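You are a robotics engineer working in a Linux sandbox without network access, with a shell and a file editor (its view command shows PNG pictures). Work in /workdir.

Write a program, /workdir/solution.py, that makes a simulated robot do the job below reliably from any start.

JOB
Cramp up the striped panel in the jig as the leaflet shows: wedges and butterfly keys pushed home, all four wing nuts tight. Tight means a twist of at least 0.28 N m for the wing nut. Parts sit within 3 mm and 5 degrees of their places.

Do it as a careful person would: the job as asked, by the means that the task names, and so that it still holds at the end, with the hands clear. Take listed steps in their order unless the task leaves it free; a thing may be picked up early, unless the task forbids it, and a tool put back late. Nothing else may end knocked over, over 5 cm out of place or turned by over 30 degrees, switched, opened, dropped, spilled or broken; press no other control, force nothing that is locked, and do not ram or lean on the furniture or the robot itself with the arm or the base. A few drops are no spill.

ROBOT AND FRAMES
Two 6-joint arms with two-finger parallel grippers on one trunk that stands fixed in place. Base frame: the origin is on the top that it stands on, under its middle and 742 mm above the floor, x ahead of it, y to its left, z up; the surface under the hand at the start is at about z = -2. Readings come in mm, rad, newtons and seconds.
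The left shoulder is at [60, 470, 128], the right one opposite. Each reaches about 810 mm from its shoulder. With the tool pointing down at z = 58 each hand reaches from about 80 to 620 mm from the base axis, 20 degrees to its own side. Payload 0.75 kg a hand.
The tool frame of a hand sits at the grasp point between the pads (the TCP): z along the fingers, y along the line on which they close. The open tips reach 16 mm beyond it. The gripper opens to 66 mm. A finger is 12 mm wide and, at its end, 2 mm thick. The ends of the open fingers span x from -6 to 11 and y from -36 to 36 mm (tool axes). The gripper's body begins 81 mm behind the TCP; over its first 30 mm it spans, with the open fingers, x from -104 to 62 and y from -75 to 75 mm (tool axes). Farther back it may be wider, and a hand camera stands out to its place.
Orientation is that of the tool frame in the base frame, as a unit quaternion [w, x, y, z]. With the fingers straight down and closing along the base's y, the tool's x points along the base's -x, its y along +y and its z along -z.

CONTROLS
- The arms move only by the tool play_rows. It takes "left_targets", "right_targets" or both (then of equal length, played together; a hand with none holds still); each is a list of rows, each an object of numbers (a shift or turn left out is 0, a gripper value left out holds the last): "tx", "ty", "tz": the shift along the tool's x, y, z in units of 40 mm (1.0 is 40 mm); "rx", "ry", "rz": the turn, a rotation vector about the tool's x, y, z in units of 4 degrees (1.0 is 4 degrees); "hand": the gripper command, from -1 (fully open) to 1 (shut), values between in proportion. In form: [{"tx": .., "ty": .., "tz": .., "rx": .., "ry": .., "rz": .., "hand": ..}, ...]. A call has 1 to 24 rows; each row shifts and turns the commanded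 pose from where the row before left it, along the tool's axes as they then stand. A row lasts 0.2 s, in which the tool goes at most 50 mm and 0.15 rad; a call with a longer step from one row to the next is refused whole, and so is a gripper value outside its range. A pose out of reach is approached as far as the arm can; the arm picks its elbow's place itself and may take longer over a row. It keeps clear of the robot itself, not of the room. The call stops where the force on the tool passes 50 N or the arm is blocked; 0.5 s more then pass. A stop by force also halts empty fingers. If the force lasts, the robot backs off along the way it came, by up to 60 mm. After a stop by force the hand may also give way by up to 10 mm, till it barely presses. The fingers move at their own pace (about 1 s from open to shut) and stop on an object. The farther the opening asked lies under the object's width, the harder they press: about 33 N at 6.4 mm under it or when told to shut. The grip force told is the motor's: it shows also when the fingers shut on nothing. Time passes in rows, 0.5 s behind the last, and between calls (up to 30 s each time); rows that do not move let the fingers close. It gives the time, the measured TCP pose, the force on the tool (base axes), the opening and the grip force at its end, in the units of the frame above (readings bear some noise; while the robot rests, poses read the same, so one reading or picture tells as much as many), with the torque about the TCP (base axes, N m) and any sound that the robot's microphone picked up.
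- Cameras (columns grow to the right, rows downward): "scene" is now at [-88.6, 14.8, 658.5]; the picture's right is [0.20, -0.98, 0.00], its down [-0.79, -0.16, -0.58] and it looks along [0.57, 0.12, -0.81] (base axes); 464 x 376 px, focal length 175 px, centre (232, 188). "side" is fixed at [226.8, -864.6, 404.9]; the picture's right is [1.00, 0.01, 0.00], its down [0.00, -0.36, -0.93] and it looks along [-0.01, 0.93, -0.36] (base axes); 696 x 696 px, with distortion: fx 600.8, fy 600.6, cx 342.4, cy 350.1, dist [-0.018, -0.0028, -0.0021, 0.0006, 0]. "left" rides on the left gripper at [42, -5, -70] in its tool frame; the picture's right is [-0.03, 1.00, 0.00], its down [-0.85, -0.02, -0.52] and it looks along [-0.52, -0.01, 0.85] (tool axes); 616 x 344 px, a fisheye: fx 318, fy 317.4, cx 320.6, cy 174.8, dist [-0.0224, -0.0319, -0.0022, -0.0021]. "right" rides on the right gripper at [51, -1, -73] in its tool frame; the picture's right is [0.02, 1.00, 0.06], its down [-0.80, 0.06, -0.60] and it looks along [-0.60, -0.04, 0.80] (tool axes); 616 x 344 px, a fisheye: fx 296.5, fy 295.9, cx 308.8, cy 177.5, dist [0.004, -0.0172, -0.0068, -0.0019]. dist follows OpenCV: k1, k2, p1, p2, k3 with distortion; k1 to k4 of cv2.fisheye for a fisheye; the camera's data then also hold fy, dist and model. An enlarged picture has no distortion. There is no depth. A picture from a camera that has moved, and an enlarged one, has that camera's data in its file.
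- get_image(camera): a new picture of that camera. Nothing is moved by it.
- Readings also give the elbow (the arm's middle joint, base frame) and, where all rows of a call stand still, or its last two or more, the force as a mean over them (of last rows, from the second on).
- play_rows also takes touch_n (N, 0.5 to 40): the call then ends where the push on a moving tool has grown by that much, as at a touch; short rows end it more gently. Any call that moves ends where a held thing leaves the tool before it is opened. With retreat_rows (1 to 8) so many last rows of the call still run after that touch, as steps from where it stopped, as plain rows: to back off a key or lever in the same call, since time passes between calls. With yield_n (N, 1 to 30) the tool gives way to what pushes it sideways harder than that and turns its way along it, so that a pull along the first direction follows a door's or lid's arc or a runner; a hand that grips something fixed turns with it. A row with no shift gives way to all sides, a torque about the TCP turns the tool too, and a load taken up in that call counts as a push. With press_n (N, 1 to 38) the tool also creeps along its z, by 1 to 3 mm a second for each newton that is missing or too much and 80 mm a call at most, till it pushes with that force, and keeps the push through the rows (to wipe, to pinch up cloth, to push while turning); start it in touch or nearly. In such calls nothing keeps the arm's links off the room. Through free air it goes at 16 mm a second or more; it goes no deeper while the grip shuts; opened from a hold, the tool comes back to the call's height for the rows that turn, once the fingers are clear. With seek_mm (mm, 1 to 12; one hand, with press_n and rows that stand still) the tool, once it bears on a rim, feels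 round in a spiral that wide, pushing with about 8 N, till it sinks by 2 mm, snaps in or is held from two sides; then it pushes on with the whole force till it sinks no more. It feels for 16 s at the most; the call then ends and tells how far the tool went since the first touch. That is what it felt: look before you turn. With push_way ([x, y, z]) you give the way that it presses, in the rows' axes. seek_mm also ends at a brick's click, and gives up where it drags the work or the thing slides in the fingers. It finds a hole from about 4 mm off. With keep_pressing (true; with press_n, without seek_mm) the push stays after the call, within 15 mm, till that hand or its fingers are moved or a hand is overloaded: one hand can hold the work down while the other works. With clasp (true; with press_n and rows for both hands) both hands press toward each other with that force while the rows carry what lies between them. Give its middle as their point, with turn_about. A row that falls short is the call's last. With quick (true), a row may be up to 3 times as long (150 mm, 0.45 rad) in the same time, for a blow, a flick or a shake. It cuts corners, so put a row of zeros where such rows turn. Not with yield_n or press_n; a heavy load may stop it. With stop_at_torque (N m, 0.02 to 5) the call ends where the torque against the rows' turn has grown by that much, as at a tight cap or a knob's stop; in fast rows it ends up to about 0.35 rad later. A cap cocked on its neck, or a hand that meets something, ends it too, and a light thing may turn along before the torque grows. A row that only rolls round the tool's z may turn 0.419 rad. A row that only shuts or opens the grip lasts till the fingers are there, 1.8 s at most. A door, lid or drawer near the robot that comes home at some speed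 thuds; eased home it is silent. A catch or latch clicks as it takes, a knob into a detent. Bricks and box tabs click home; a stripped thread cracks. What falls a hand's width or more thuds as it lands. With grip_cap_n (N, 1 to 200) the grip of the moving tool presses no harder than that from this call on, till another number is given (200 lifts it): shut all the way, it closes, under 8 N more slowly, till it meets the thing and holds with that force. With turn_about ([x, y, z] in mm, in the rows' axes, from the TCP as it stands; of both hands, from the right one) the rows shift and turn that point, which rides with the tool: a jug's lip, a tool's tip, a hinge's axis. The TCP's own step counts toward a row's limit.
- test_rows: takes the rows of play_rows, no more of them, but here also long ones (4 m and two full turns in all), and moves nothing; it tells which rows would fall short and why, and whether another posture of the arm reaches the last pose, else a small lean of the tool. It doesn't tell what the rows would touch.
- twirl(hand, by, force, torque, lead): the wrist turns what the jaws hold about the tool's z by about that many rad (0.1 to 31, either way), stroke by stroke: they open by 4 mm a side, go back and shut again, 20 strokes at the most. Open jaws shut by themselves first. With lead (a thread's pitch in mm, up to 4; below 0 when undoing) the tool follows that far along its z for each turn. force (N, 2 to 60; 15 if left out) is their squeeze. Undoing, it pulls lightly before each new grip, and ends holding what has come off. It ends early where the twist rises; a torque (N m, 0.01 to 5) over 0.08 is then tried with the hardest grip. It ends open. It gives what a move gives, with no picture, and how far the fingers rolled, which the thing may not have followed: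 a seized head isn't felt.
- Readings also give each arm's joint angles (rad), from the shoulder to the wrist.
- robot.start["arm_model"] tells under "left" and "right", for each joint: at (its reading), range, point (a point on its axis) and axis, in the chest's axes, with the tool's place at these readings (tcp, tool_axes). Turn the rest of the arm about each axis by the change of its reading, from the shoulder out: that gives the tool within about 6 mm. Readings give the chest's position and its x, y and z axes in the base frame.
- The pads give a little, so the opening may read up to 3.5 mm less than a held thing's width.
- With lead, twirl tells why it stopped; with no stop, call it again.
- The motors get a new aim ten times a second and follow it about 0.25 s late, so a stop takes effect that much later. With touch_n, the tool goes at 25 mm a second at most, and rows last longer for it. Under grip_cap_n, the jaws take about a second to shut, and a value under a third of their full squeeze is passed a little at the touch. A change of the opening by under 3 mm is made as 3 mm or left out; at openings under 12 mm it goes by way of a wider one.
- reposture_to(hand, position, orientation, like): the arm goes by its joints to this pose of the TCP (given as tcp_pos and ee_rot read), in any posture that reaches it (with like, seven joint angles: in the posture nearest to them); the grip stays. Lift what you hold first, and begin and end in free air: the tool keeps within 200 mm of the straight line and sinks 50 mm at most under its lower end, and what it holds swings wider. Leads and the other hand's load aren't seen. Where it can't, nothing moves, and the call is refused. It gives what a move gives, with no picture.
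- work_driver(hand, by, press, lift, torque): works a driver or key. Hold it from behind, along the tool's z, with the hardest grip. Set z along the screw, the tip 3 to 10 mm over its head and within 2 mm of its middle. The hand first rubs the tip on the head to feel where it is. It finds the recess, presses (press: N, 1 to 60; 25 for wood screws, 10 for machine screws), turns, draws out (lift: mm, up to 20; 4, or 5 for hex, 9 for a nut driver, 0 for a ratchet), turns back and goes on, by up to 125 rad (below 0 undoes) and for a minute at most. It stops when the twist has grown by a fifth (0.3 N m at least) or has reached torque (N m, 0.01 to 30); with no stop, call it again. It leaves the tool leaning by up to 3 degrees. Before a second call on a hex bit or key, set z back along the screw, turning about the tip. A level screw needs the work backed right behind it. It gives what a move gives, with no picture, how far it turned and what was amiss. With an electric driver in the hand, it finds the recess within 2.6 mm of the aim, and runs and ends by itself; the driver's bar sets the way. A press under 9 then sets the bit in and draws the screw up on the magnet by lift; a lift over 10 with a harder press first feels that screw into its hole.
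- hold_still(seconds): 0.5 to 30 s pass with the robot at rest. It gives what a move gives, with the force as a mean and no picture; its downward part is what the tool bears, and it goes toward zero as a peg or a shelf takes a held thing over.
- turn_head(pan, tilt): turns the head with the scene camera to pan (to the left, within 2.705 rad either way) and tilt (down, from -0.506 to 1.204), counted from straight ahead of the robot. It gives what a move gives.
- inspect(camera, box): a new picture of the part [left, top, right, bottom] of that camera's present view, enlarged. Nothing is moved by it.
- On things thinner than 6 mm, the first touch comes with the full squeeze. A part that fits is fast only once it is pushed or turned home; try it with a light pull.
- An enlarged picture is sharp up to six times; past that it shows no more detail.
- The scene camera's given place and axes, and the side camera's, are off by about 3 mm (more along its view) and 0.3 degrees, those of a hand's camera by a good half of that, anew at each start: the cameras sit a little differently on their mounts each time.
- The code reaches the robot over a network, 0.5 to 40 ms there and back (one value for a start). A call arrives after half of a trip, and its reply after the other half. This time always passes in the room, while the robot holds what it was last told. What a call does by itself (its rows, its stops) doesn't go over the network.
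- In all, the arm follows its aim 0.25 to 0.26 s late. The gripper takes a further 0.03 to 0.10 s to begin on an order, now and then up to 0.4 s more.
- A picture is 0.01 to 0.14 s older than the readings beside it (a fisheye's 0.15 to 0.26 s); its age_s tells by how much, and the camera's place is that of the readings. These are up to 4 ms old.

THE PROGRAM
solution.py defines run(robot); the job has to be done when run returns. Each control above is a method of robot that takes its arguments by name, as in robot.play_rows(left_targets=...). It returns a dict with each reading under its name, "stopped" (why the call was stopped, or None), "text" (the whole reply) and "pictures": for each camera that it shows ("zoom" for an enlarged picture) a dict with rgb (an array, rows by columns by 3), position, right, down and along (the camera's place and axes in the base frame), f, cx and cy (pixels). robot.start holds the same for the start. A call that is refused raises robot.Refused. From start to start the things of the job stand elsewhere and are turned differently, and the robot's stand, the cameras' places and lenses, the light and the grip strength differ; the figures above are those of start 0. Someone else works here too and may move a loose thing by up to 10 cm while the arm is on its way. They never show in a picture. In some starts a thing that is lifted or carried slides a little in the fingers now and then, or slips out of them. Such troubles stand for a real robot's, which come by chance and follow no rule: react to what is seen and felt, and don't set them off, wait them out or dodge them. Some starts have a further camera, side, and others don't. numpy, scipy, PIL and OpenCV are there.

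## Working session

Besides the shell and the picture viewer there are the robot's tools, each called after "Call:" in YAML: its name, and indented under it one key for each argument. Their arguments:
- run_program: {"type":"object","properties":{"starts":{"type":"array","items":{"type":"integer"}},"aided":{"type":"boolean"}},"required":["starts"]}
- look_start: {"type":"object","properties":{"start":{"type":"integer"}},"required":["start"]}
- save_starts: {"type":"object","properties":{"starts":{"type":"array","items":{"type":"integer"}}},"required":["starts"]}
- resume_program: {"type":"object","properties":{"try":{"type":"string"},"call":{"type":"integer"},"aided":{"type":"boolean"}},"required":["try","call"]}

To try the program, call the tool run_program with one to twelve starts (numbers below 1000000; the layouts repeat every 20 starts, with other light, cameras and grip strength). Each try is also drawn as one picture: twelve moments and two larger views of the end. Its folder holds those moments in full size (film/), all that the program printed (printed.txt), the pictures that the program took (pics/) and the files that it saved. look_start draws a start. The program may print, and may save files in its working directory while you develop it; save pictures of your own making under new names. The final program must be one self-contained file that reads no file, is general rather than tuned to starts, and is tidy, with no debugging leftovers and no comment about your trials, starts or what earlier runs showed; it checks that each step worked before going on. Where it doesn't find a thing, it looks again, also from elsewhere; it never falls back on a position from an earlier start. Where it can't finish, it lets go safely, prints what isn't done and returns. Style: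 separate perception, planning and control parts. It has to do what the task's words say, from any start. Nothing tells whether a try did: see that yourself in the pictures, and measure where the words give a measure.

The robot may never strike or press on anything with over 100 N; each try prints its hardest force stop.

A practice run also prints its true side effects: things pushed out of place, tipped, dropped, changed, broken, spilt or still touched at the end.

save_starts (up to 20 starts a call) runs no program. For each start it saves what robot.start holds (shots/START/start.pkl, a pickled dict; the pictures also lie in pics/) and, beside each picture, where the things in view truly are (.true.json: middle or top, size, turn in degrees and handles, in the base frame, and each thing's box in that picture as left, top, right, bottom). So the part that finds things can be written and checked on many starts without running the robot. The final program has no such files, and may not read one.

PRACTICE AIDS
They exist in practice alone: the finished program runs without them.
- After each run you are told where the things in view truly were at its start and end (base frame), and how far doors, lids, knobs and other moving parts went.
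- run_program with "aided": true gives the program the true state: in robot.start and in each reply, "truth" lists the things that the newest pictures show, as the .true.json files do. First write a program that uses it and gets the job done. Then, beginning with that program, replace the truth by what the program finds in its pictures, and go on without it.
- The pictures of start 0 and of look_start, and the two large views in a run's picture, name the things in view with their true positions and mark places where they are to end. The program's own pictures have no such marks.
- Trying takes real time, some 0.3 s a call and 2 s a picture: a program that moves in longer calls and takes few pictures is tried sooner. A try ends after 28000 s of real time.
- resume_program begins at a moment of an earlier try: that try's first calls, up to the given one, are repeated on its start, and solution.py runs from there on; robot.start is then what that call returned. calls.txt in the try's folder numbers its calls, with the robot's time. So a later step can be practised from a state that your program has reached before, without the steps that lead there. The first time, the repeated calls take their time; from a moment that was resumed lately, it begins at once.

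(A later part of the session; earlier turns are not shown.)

View /workdir/view/a.png

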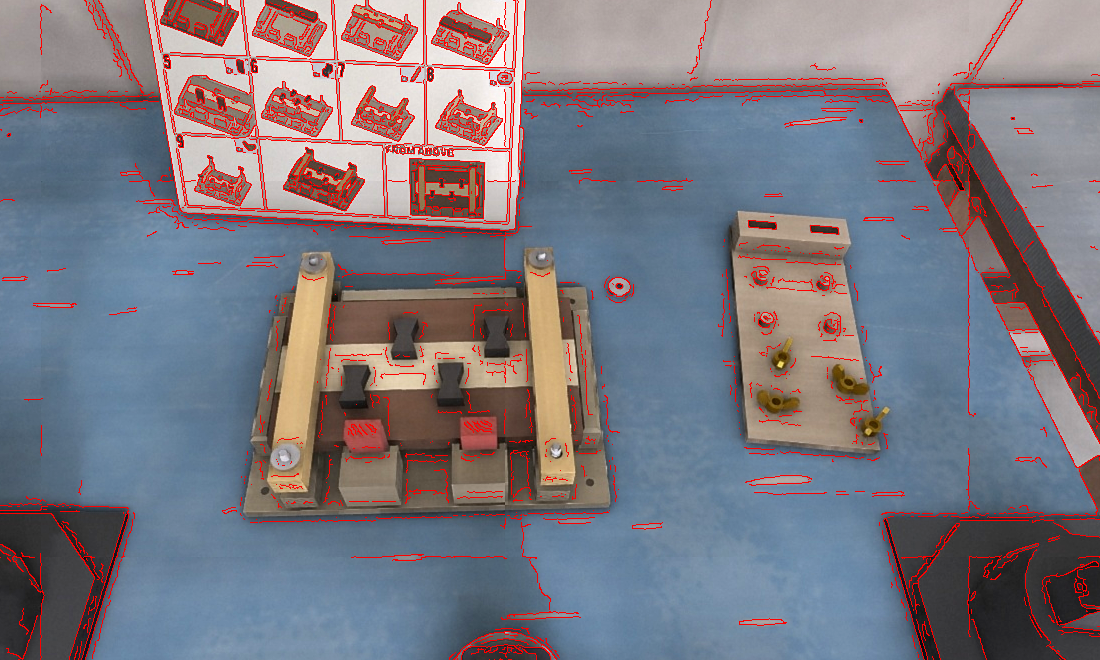

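```bash
cd /workdir && wc -l src/*.py && cat src/a_geometry.py src/b_kinematics.py src/c_fit.py src/d_parts.py
```

```text
  209 src/a_geometry.py
   55 src/b_kinematics.py
  298 src/c_fit.py
  152 src/d_parts.py
  195 src/e_survey.py
  227 src/f_arm.py
   78 src/g_eyes.py
  266 src/h_plan.py
  246 src/i_hands.py
  195 src/j_job.py
 1921 total
import functools
import itertools
import time

import cv2
import numpy as np
from scipy import ndimage
from scipy.linalg import block_diag
from scipy.spatial import ConvexHull
from scipy.spatial.transform import Rotation
from scipy.stats import theilslopes

# ======================================================================================
# GEOMETRY: poses (4 x 4, mm) and solid models
# ======================================================================================

DEG = np.pi / 180
X, Y, Z = np.eye(3)


def unit(v):
    v = np.asarray(v, float)
    return v / np.maximum(np.linalg.norm(v, axis=-1, keepdims=True), 1e-12)


def rot(vector):
    return cv2.Rodrigues(np.asarray(vector, float))[0]


def rotvec(matrix):
    return Rotation.from_matrix(matrix[:3, :3]).as_rotvec()


def pose(place=(0, 0, 0), turn=None):
    """A pose from a place and a rotation matrix or vector."""
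    out = np.eye(4)
    out[:3, 3] = place
    if turn is not None:
        out[:3, :3] = turn if np.ndim(turn) == 2 else rot(turn)
    return out


def flat(x, y, z=0.0, yaw=0.0):
    return pose((x, y, z), Z * yaw)


def inv(p):
    return pose(-p[:3, :3].T @ p[:3, 3], p[:3, :3].T)


def apply(p, points):
    return np.asarray(points, float) @ p[:3, :3].T + p[:3, 3]


def shifted(p, by):
    return pose(p[:3, 3] + by, p[:3, :3])


def nudged(p, step):
    """The pose shifted and turned along its own axes."""
    return p @ pose(step[:3], step[3:6])


def difference(a, b):
    """The step with which nudged(a, step) is b."""
    d = inv(a) @ b
    return np.r_[d[:3, 3], rotvec(d)]


def spread(at, axes, sizes):
    """The covariance of steps of one pose, from six spreads along and about the axes of another."""
    d = inv(at) @ axes
    carry = block_diag(d[:3, :3], d[:3, :3])
    carry[:3, 3:] = np.cross(d[:3, 3], d[:3, :3].T).T
    return carry @ np.diag(np.square(sizes)) @ carry.T


def swung(p, point, turn):
    """The pose turned about a point, both in its parent's axes."""
    return pose(point, turn) @ shifted(p, -np.asarray(point, float))


def yaw_of(p):
    return np.arctan2(p[1, 0], p[0, 0])


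def angle(a, b):
    return np.arccos(np.clip(unit(a) @ unit(b), -1, 1))


def wrap(a, period=2 * np.pi):
    return (a + period / 2) % period - period / 2


def box(x0, x1, y0, y1, z0, z1):
    return np.array(list(itertools.product((x0, x1), (y0, y1), (z0, z1))), float)


def prism(outline, z0, z1):
    return np.array([(x, y, z) for z in (z0, z1) for x, y in outline], float)


def rectangle(x0, x1, y0, y1, z, inset=0.0):
    (x0, x1), (y0, y1) = sorted((x0, x1)), sorted((y0, y1))
    return box(x0 + inset, x1 - inset, y0 + inset, y1 - inset, z, z)[::2]


def bevelled(x0, x1, y0, y1, levels):
    """A block given by (height, inset) pairs."""
    return np.vstack([rectangle(x0, x1, y0, y1, z, inset) for z, inset in levels])


def turned(x, y, levels, sides=24):
    """A round piece given by (height, radius) pairs."""
    a = np.arange(sides) * 2 * np.pi / sides
    grow = 2 / (1 + np.cos(np.pi / sides))
    return np.vstack([np.c_[x + r * grow * np.cos(a), y + r * grow * np.sin(a), np.full(sides, z)]
                      for z, r in levels])


class Convex:
    """The convex hull of some corners: its planes and its edges."""

    def __init__(self, corners):
        self.corners = np.asarray(corners, float)
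        hull = ConvexHull(self.corners)
        _, first = np.unique(hull.equations.round(5) + 0.0, axis=0, return_index=True)
        self.planes = hull.equations[first]
        self.middle = (self.corners.min(0) + self.corners.max(0)) / 2
        self.radius = np.linalg.norm(self.corners - self.middle, axis=1).max()
        normals = hull.equations[:, :3]
        self.edges = [(*sorted(set(hull.simplices[i]) & set(hull.simplices[j])), normals[i], normals[j])
                      for i, others in enumerate(hull.neighbors) for j in others
                      if i < j and normals[i] @ normals[j] < 0.9999]

    def outside(self, points):
        """How far the points lie outside the farthest plane; below zero inside."""
        return (points @ self.planes[:, :3].T + self.planes[:, 3]).max(-1)

    def crossing(self, origin, rays):
        """Where rays enter and leave, as shares of their lengths."""
        slope = rays @ self.planes[:, :3].T
        slope[slope == 0] = 1e-12
        at = -(self.planes[:, :3] @ origin + self.planes[:, 3]) / slope
        return np.where(slope < 0, at, 0).max(1), np.where(slope > 0, at, 1).min(1).clip(max=1)


class Shape:
    """A solid made of convex pieces with convex cut-outs, and points along its edges."""

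    def __init__(self, pieces, scale=1.0, spacing=1.0):
        self.pieces = [(Convex(np.asarray(piece[0]) * scale), [Convex(np.asarray(c) * scale) for c in piece[1:]])
                       for piece in pieces]
        self.hull = Convex(np.vstack([solid.corners for solid, _ in self.pieces]))
        points, ways, faces, lengths, lines = [], [], [], [], []
        for solid, cuts in self.pieces:
            for convex in [solid] + cuts:
                for a, b, face_a, face_b in convex.edges:
                    if convex is not solid and face_a @ face_b > 0.93:
                        continue
                    a, b = convex.corners[a], convex.corners[b]
                    count = max(1, int(round(np.linalg.norm(b - a) / spacing)))
                    points.append(a + np.outer((np.arange(count) + 0.5) / count, b - a))
                    ways += [unit(b - a)] * count
                    faces += [(face_a, face_b)] * count
                    lengths += [np.linalg.norm(b - a) / count] * count
                    lines += [len(points)] * count
        points, ways, faces = np.vstack(points), np.array(ways), np.array(faces)
        smooth = (faces[:, 0] * faces[:, 1]).sum(1) > 0.93
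        keep = self._real_edges(points, ways, faces, smooth)
        self.points, self.ways, self.faces, self.smooth = points[keep], ways[keep], faces[keep], smooth[keep]
        self.lengths, self.lines = np.array(lengths)[keep], np.array(lines)[keep]

    def _real_edges(self, points, ways, faces, smooth):
        """Leaves out what lies inside the solid, in the air or within a flat face."""
        across = np.cross(ways, faces[:, 0])
        filled = sum(self.holds(points + 0.05 * (np.cos(a) * faces[:, 0] + np.sin(a) * across)).astype(int)
                     for a in (np.arange(24) + 0.5) * np.pi / 12)
        return np.where(smooth, (filled > 0) & (filled <= 12), filled % 12 != 0)

    def holds(self, points):
        inside = np.zeros(len(points), bool)
        for solid, cuts in self.pieces:
            here = solid.outside(points) < 0
            for cut in cuts:
                here &= cut.outside(points) > 0
            inside |= here
        return inside

    def clearance(self, points):
        return np.min([solid.outside(points) for solid, _ in self.pieces], axis=0)

    def hides(self, origin, points, slack=0.5):
        """Which points the solid hides from the origin."""
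        rays = points - origin
        far = np.linalg.norm(rays, axis=1)
        hidden = np.zeros(len(points), bool)
        for solid, cuts in self.pieces:
            to = solid.middle - origin
            along = np.clip(rays @ to / far, 0, far)
            near = np.flatnonzero(~hidden & (np.linalg.norm(rays * (along / far)[:, None] - to, axis=1) < solid.radius))
            if len(near):
                enter, leave = solid.crossing(origin, rays[near])
                through = leave - enter
                for cut in cuts:
                    a, b = cut.crossing(origin, rays[near])
                    through -= (np.minimum(b, leave) - np.maximum(a, enter)).clip(0)
                hidden[near] = through * far[near] > slack
        return hidden
from a_geometry import *
class Kinematics:
    """One arm: waist, shoulder, elbow, forearm roll, wrist pitch and tool roll."""

    def __init__(self, model, chest):
        used = [0, 1, 3, 4, 5, 6]
        points, axes = np.array(model["point"])[used], np.array(model["axis"])[used]
        at = np.array(model["at"])[used]
        self.signs = np.array([axes[0, 2], 1, 1, axes[0, 2], 1, axes[0, 2]]).round()
        self.low, self.high = np.sort(np.array(model["range"])[used] * self.signs[:, None]).T
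        self.shoulder = points[1] + chest
        self.upper = np.linalg.norm(points[2] - points[1])
        self.crank = np.arctan2((points[2] - points[1]) @ np.cross(axes[1], Z), (points[2] - points[1])[2]) - at[1]
        self.fore = np.linalg.norm(points[4] - points[2])
        self.hand = np.linalg.norm(model["tcp"] - points[4])

    def chain(self, joints):
        """The tool's pose, and a point and the axis of each joint."""
        waist = rot(Z * joints[0])
        elbow = self.shoulder + self.upper * waist @ rot(Y * (joints[1] + self.crank))[:, 2]
        fore = waist @ rot(Y * (joints[1] + joints[2])) @ rot(Z * joints[3])
        wrist = elbow + self.fore * fore[:, 2]
        tool = fore @ rot(Y * joints[4]) @ rot(Z * joints[5])
        return (pose(wrist + self.hand * tool[:, 2], tool),
                np.array([self.shoulder, self.shoulder, elbow, wrist, wrist, wrist]),
                np.array([Z, waist[:, 1], waist[:, 1], fore[:, 2], fore[:, 1], tool[:, 2]]))

    def tool(self, joints):
        return self.chain(joints)[0]

    def wrist(self, joints):
        leans = np.array([joints[1] + self.crank, joints[1] + joints[2]])
        out, up = np.sin(leans) @ (self.upper, self.fore), np.cos(leans) @ (self.upper, self.fore)
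        return self.shoulder + (out * np.cos(joints[0]), out * np.sin(joints[0]), up)

    def heel(self, joints):
        """The corner at the top of the cranked upper arm."""
        lean = np.sin(joints[1])
        return self.shoulder + self.upper * np.cos(self.crank) * np.array(
            [lean * np.cos(joints[0]), lean * np.sin(joints[0]), np.cos(joints[1])])

    def jacobian(self, joints, point=None):
        tool, points, axes = self.chain(joints)
        return np.vstack([np.cross(axes, (tool[:3, 3] if point is None else point) - points).T, axes.T])

    def joints(self, tool):
        """The joint angles for a pose; beyond reach, those of the stretched arm."""
        wrist = tool[:3, 3] - self.hand * tool[:3, 2] - self.shoulder
        waist = np.arctan2(wrist[1], wrist[0])
        bend = np.arccos(np.clip((wrist @ wrist - self.upper ** 2 - self.fore ** 2) / (2 * self.upper * self.fore), -1, 1))
        lean = (np.arctan2(np.hypot(*wrist[:2]), wrist[2])
                - np.arctan2(self.fore * np.sin(bend), self.upper + self.fore * np.cos(bend)))
        rest = (rot(Z * waist) @ rot(Y * (lean + bend))).T @ tool[:3, :3]
        return np.array([waist, lean - self.crank, bend + self.crank, np.arctan2(rest[1, 2], rest[0, 2]),
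                         np.arccos(np.clip(rest[2, 2], -1, 1)), np.arctan2(rest[2, 1], -rest[2, 0])])
from a_geometry import *
# ======================================================================================
# PERCEPTION: fitting solid models to the edges in pictures
# ======================================================================================


class Frame:
    """Something with a pose, which may ride on another frame."""

    def __init__(self, local=None, parent=None, shape=None):
        self.local = np.eye(4) if local is None else local
        self.parent = parent
        self.shape = shape

    @property
    def pose(self):
        return self.local if self.parent is None else self.parent.pose @ self.local

    @pose.setter
    def pose(self, value):
        self.local = value if self.parent is None else inv(self.parent.pose) @ value

    @property
    def place(self):
        return self.pose[:3, 3]

    def attach(self, parent):
        now = self.pose
        self.parent = parent
        self.pose = now

    def rides_on(self, other):
        return self is other or (self.parent is not None and self.parent.rides_on(other))


class View:
    """A pinhole picture, its camera's frame and the edges in it."""

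    BINS = 12

    def __init__(self, picture, camera, covers=()):
        self.rgb = picture["rgb"]
        self.f = float(picture["f"])
        self.centre = np.array([picture["cx"], picture["cy"]], float) - 0.5
        self.size = np.array(self.rgb.shape[1::-1])
        self.camera = camera
        self.covers = list(covers)
        self.soft = cv2.GaussianBlur(self.rgb.astype(np.float32), (0, 0), 0.9)
        self.gx = cv2.Sobel(self.soft, cv2.CV_32F, 1, 0, scale=0.125)
        self.gy = cv2.Sobel(self.soft, cv2.CV_32F, 0, 1, scale=0.125)
        slopes = np.sqrt((self.gx[::3, ::3] ** 2 + self.gy[::3, ::3] ** 2).mean(2))
        self.noise = max(0.15, float(np.percentile(slopes, 40)))
        self._distances = None

    def project(self, points):
        v = apply(inv(self.camera.pose), points)
        return self.centre + self.f * v[..., :2] / np.maximum(v[..., 2:], 1e-3)

    def shows(self, pixels, border=3):
        return ((pixels >= border) & (pixels <= self.size - 1 - border)).all(-1)

    def hidden(self, points, things):
        out = np.zeros(len(points), bool)
        for thing in list(things) + self.covers:
            back = inv(thing.pose)
            rest = np.flatnonzero(~out)
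            out[rest] = thing.shape.hides(apply(back, self.camera.place), apply(back, points[rest]))
        return out

    def colours(self, pixels):
        return sample(self.soft, pixels[None])[0]

    @property
    def distances(self):
        """For each direction of edge, the distance to the nearest such edge."""
        if self._distances is None:
            xx, yy, xy = (cv2.transform(a * b, np.full((1, 3), 1 / 3))
                          for a, b in ((self.gx, self.gx), (self.gy, self.gy), (self.gx, self.gy)))
            way = 0.5 * np.arctan2(2 * xy, xx - yy)
            level = 1.6 * self.noise + 0.004 * cv2.transform(self.soft, np.full((1, 3), 1 / 3))
            strength = 100 * np.minimum(np.sqrt(xx + yy) / level, 200)
            edges = cv2.Canny((strength * np.cos(way)).astype(np.int16), (strength * np.sin(way)).astype(np.int16),
                              120, 220, L2gradient=True)
            rows, columns = np.nonzero(edges)
            self._distances = np.empty((self.BINS,) + edges.shape, np.float16)
            for k in range(self.BINS):
                along = np.abs(wrap(way[rows, columns] - k * np.pi / self.BINS, np.pi)) < np.pi / self.BINS
                mask = np.ones(edges.shape, np.uint8)
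                mask[rows[along], columns[along]] = 0
                self._distances[k] = cv2.distanceTransform(mask, cv2.DIST_L2, 3).clip(max=999)
        return self._distances


def sample(image, pixels):
    pixels = np.asarray(pixels, np.float32)
< truncated lines 372-412 >
...* v[:, :2] / depth[:, None] ** 2
        out = np.zeros((len(v), 2, 6 * len(frames)))
        for k, frame in enumerate(frames):
            sign = int(self.thing.rides_on(frame)) - int(self.view.camera.rides_on(frame))
            if sign:
                at = frame.pose
                shift = sign * lens @ (camera[:3, :3].T @ at[:3, :3])
                out[:, :, 6 * k:6 * k + 3] = shift
                out[:, :, 6 * k + 3:6 * k + 6] = np.cross(apply(inv(at), self.world)[:, None], shift)
        return out

    def match(self, reach):
        """The offset (px) of the likeliest edge across each point, and how clear it is (0 to 1)."""
        view = self.view
        steps = np.arange(-np.ceil(2.5 * reach + 1), np.ceil(2.5 * reach + 1) + 0.1, 1.0)
        line = self.pixels[:, None] + steps[:, None] * self.across[:, None]
        slope = 0
        for side in (-2, 0, 2):
            at = line + side * self.along[:, None]
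            slope = slope + (sample(view.gx, at) * self.across[:, :1, None] + sample(view.gy, at) * self.across[:, 1:, None])
        slope = np.sqrt((slope ** 2).mean(2)) / 3
        before, peak, after = slope[:, :-2], slope[:, 1:-1], slope[:, 2:]
        bend = np.maximum(2 * peak - before - after, 1e-6)
        offsets = steps[1:-1] + np.clip(0.5 * (after - before) / bend, -0.5, 0.5)
        level = 2.0 * view.noise + 0.008 * view.colours(self.pixels).mean(1, keepdims=True)
        strongest = cv2.dilate(slope.astype(np.float32), np.ones((1, 9), np.uint8))[:, 1:-1]
        clear = np.where((peak >= before) & (peak > after) & (peak > 0.5 * level) & (peak > 0.25 * strongest),
                         peak ** 2 / (peak ** 2 + level ** 2), 0)
        best = (clear * peak ** 0.3 * np.exp(-0.5 * (offsets / reach) ** 2)).argmax(1)
        rows = np.arange(len(best))
        return offsets[rows, best], clear[rows, best]

    def support(self):
        """For each point, how well an edge of the picture bears it out (0 to 1)."""
        if not len(self):
            return np.zeros(0)
        offsets, clear = self.match(1.0)
        return clear * np.exp(-0.5 * (offsets / 0.8) ** 2)


class Fit:
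    """Moves frames till the things' edges lie on those of the views.

    doubts maps each frame that may move to its uncertainty: six spreads along and
    about its own axes, or their covariance.
    """

    def __init__(self, views, things, doubts, others=(), only=None, spacing=5.0):
        self.views, self.things, self.only, self.spacing = list(views), list(things), only, spacing
        self.others = {*things, *others}
        self.frames = list(doubts)
        self.start = self.state
        self.prior = np.zeros((6 * len(doubts),) * 2)
        for k, doubt in enumerate(doubts.values()):
            doubt = np.asarray(doubt, float)
            self.prior[6 * k:6 * k + 6, 6 * k:6 * k + 6] = doubt if doubt.ndim == 2 else np.diag(doubt ** 2)
        self.prior += 1e-10 * np.eye(len(self.prior))
        self.stiffness = np.linalg.inv(self.prior)
        self.covariance = self.prior
        self.trace()

    @property
    def state(self):
        return [frame.local for frame in self.frames]

    @state.setter
    def state(self, poses):
        for frame, local in zip(self.frames, poses):
            frame.local = local

    def trace(self):
        outlines = [Outline(view, thing, self.others, self.spacing, self.only)
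                    for view in self.views for thing in self.things]
        self.outlines = [outline for outline in outlines if len(outline)]

    def move(self, state, step):
        self.state = [nudged(local, step[6 * k:6 * k + 6]) for k, local in enumerate(state)]
        for outline in self.outlines:
            outline.update()

    def strain(self):
        return np.concatenate([difference(a, b) for a, b in zip(self.start, self.state)])

    def guesses(self, count, tries):
        """Promising steps within the doubts, by an annealed random search."""
        random = np.random.default_rng(0)
        root = np.linalg.cholesky(self.prior)
        thin = max(1, sum(map(len, self.outlines)) // 250)
        parts = []
        for outline in self.outlines:
            across = outline.across[::thin]
            bins = np.round(np.arctan2(across[:, 1], across[:, 0]) / np.pi * View.BINS).astype(int) % View.BINS
            parts.append((outline.view, outline.pixels[::thin], outline.slopes(self.frames)[::thin] @ root, bins))
        slopes = np.concatenate([part[2] for part in parts])
        power, axes = np.linalg.eigh(np.einsum("nik,nil->kl", slopes, slopes) / len(slopes))
        power = np.sqrt(power.clip(1e-9))

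        def scores(steps, reach):
            total = 0
            for view, pixels, slope, bins in parts:
                at = np.rint(pixels[:, :, None] + slope @ steps.T).astype(np.int32)
                far = view.distances[bins[:, None], at[:, 1].clip(0, view.size[1] - 1), at[:, 0].clip(0, view.size[0] - 1)]
                total = total + (1 / (1 + (far.astype(np.float32) / reach) ** 2)).sum(0)
            return total / len(slopes) - 0.002 * (steps ** 2).sum(1)

        def distinct(steps, values, apart, most):
            order, kept = np.argsort(-values), []
            spots = steps @ axes * power
            while len(order) and len(kept) < most:
                kept.append(order[0])
                order = order[np.linalg.norm(spots[order] - spots[order[0]], axis=1) > apart]
            return steps[kept]

        reach = max(2.0, power.max() / 3)
        steps = 1.2 * random.standard_normal((tries, len(root)))
        while reach > 1.2:
            best = distinct(steps, scores(steps, reach), reach, tries // 40)
            jumps = random.standard_normal((len(best), 30, len(root))) * np.minimum(0.6, 0.5 * reach / power)
            jumps[:, 0] = 0
            steps = (best[:, None] + jumps @ axes.T).reshape(-1, len(root))
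            reach *= 0.75
        return distinct(steps, scores(steps, 1.5), 2.0, count) @ root.T

    def refine(self, reaches):
        for reach in reaches:
            if not self.outlines:
                return
            rows, offsets, weights = [], [], []
            for outline in self.outlines:
                offset, clear = outline.match(reach)
                rows.append(np.einsum("ni,nik->nk", outline.across, outline.slopes(self.frames)))
                offsets.append(offset)
                weights.append(clear / np.sqrt(1 + np.bincount(outline.lines)[outline.lines] / 10))
            rows, offsets, weights = np.vstack(rows), np.concatenate(offsets), np.concatenate(weights)
            strain, step = self.strain(), np.zeros(len(self.prior))
            for _ in range(4):
                weight = weights / (1 + ((offsets - rows @ step) / reach) ** 2) ** 2 / max(1.0, reach) ** 2
                self.covariance = np.linalg.inv(rows.T @ (rows * weight[:, None]) + self.stiffness)
                step = self.covariance @ (rows.T @ (weight * offsets) - self.stiffness @ strain)
            self.move(self.state, step)

    def support(self, thing=None):
        """The share of the edges that the views bear out, and the number of points."""
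        values = [o.support() for o in self.outlines if thing in (None, o.thing)]
        return (float(np.concatenate(values).mean()), sum(map(len, values))) if values else (0.0, 0)

    def solve(self, guesses=4, tries=1200):
        if not self.outlines:
            return self
        first, results = self.state, []
        for step in [np.zeros(len(self.prior))] + list(self.guesses(guesses, tries) if guesses else []):
            self.move(first, step)
            self.refine((3, 2, 1.4, 1))
            share, count = self.support()
            strain = self.strain()
            results.append((share * min(count, 300) - 0.3 * strain @ self.stiffness @ strain, self.state))
        self.state = max(results, key=lambda result: result[0])[1]
        self.trace()
        self.refine((1.5, 1, 0.8, 0.7))
        return self

    def undo(self):
        self.state = self.start
from c_fit import *
# ======================================================================================
# MODELS: the parts and their places in the jig (nominal mm; z = 0 is a thing's foot)
# ======================================================================================

RAIL_TOP, PANEL_TOP, BAR_TOP, WASHER_TOP, STUD_TOP = 34.0, 54.0, 78.0, 82.5, 90.0
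FENCE, STAVE_WIDTH, POCKET_DEPTH, POCKETS = 78.1, 52.0, 10.0, (22.0, -65.0)
STUD_X, STUD_Y, SLOT_Y, WEDGE_LEAN = 106.0, 112.0, 48.0, 4 * DEG
WEDGE_HOME, PITCH = 21.5, 1.25
SNUG, TIGHT = 0.36, 0.9
TRAY_TOP, WALL_GAP = 10.0, 55.0
TRAY_SEATS = {"wedge": [(117, y, 12) for y in (-34, 34)], "washer": [(x, y, 19) for x in (0, 58) for y in (-34, 34)]}
STAVES = ["dark stave", "light stave"]
PARTS = STAVES + ["wedge", "key", "bar", "washer", "nut"]
FINGERTIP = np.array([4.0, 0.0, 15.0])


def jig_pieces():
    pieces = [[box(-124.9, 124.9, -164.9, 164.9, 0, 12)],
              [bevelled(FENCE, 96.2, -90, 90, [(12, 0), (49, 0), (52, 3)])]]
    for s in (1, -1):
        pieces += [[box(-121.9, 121.9, s * 97.1, s * 126.9, 12, RAIL_TOP)],
                   [bevelled(-70, 70, s * 140.45, s * 158, [(12, 0), (43, 0), (46, 3)])],
                   [np.vstack([rectangle(-122, x, s * 24, s * 72, z) for x, z in ((-84, 12), (-89.45, 54))])]]
        pieces += [[bevelled(-95, -82.15, s * a, s * b, [(12, 0), (52, 0), (54, 2)])]
                   for a, b in ((24, SLOT_Y - 15.65), (SLOT_Y + 15.65, 72))]
        for t in (1, -1):
            pieces += [[turned(t * STUD_X, s * STUD_Y, [(RAIL_TOP, 3.95), (88.4, 3.95), (STUD_TOP, 2.95)], 20)],
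                       [turned(t * 105, s * 148, [(11, 4), (12.2, 4)], 20)]]
    return pieces


def stave_pieces(pockets):
    cuts = [prism([(x - 6.4, s * 26), (x + 6.4, s * 26), (x + 12.4, s * 6.6), (x - 12.4, s * 6.6)], 20 - POCKET_DEPTH, 20)
            for x, s in pockets]
    return [[bevelled(-140, 140, -26, 26, [(0, 0.4), (0.4, 0), (20, 0)])] + cuts]


def key_pieces():
    return [[[(side * (half - inset), end * max(y - inset, 0), z)
              for side in (1, -1) for half, y in ((6, 0), (12, 19)) for z, inset in ((0, 1), (1.3, 0), (24, 0))]]
            for end in (1, -1)]


def nut_pieces():
    wing = [(6, 1), (12, 3), (19, 11), (19.5, 18), (16, 22), (11, 20), (6, 11)]
    return ([[turned(0, 0, [(0, 8), (10, 8)]), turned(0, 0, [(0, 4.3), (10, 4.3)])]]
            + [[[(s * x, y, z) for x, z in wing for y in (-2, 2)]] for s in (1, -1)])


def finger_pieces(side):
    """A finger in tool axes, with the inner edge of its tip at y = 0."""
    def slab(outline):
        return [(x, side * y, z) for x, z, outer in outline for y in (0.104 * (14.2 - z), outer)]

    waist = [(-20.6, -40, 25.8), (20.2, -40, 25.8)]
    knuckle = [(x, z, 25.8) for x, z in ((27.2, -47.6), (28.7, -52.4), (27.2, -57.2), (20, -81), (-20, -81), (-25.4, -53))]
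    return [[slab([(-0.5, 14.2, 1.45), (9.5, 14.2, 1.45)] + waist)], [slab(waist + knuckle)]]


def hand_pieces():
    """The gripper's body, its bracket and the hand camera, in tool axes."""
    return [[box(-38, 38, -75, 75, -125, -81)], [box(36, 66, -20, 20, -100, -60)],
            [np.vstack([rectangle(-104, 0, -32, 32, -81), rectangle(-140, 40, -32, 32, -170)])]]


def trunk_pieces(shoulders):
    """What stands still of the robot: the camera's post and the feet of the arms."""
    pieces = [[turned(0, 0, [(-10, 55), (40, 55)], 12)], [np.vstack([turned(x, 0, [(z, 35)], 12) for x, z in ((0, 0), (-200, 500))])]]
    for x, y, z in shoulders:
        pieces += [[turned(x, y, [(-10, radius), (top, radius)], 12)] for radius, top in ((105, 11), (65, 82), (35, z + 25))]
    return pieces


def guard_pieces(shoulders):
    """The room round its arms' feet that the robot keeps its hands out of."""
    return [[box(x - 109, x + 109, y - 109, y + 109, -10, 90)] for x, y, _ in shoulders]


def leaflet_pieces(width):
    return [[[(x, y, z) for x, z in ((-8, 0), (180, 330), (300, 0)) for y in (-width / 2 - 10, width / 2 + 10)]]]


PIECES = {
    "jig": jig_pieces(),
    "tray": [[box(-140, 140, -62, 62, 0, TRAY_TOP)], [box(98, 136, -60, 60, TRAY_TOP, 36)]],
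    "dark stave": stave_pieces([(x, 1) for x in POCKETS]),
    "light stave": stave_pieces([(-s * x, s) for x in POCKETS for s in (1, -1)]),
    "key": key_pieces(),
    "wedge": [[np.vstack([rectangle(-15, 15, -3.5, 3.5, 0), rectangle(-15, 15, -8.4, 8.4, 70)])]],
    "bar": [[box(-124, 124, -14, 14, 0, 24)] + [turned(x, 0, [(0, 4.8), (24, 4.8)]) for x in (-STUD_X, STUD_X)]],
    "washer": [[turned(0, 0, [(0, 12), (4.5, 12)], 36), turned(0, 0, [(0, 4.5), (4.5, 4.5)])]],
    "nut": nut_pieces(),
}


@functools.cache
def shape_of(kind, scale):
    return Shape(PIECES[kind], scale, spacing=0.5 if kind in ("key", "washer", "nut") else 1.0)


class Thing(Frame):
    """A part of the job, the jig or the tray."""

    def __init__(self, kind, scale, at=None):
        super().__init__(at, None, shape_of(kind, scale))
        self.kind, self.scale = kind, scale
        self.size = np.ptp(self.shape.hull.corners, axis=0)

    @property
    def corners(self):
        return apply(self.pose, self.shape.hull.corners)

    @property
    def middle(self):
        return apply(self.pose, self.shape.hull.middle)


class Seat:
    """A place in the jig, and the part that has been put there."""

    def __init__(self, jig, kind, place, yaw=0.0, lean=0.0):
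        self.jig, self.kind, self.thing = jig, kind, None
        self.pose = jig.pose @ pose(np.multiply(place, jig.scale), -lean * Y) @ flat(0, 0, 0, yaw)

    @property
    def offset(self):
        """How far the part is off, along the jig's axes."""
        return (self.thing.place - self.pose[:3, 3]) @ self.jig.pose[:3, :3]

    @property
    def lean(self):
        return angle(self.thing.pose[:3, 2], self.pose[:3, 2])


def far_side(jig):
    """Along the jig's y, the side that lies farthest from the nearer arm: the staves are pushed there."""
    return -np.copysign(1, jig.place[1] * jig.pose[1, 1])


def seats_of(jig):
    """The seats of the staves, wedges, keys, bars, washers and nuts, in the leaflet's order."""
    quarter, flush = np.pi / 2, 0.4 * far_side(jig)
    studs = [(x, y) for y in (STUD_Y, -STUD_Y) for x in (STUD_X, -STUD_X)]
    return ([Seat(jig, STAVES[row % 2], (FENCE - (row + 0.5) * STAVE_WIDTH, flush, RAIL_TOP), -quarter if row else quarter)
             for row in range(3)],
            [Seat(jig, "wedge", (-81.4, y, WEDGE_HOME), quarter, WEDGE_LEAN) for y in (SLOT_Y, -SLOT_Y)],
            [Seat(jig, "key", (FENCE + (side - 3) * STAVE_WIDTH / 2, flush + side * y, PANEL_TOP - POCKET_DEPTH), quarter)
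             for side in (1, -1) for y in POCKETS],
            [Seat(jig, "bar", (0, y, PANEL_TOP)) for y in (STUD_Y, -STUD_Y)],
            [Seat(jig, "washer", (x, y, BAR_TOP)) for x, y in studs],
            [Seat(jig, "nut", (x, y, WASHER_TOP)) for x, y in studs])
```

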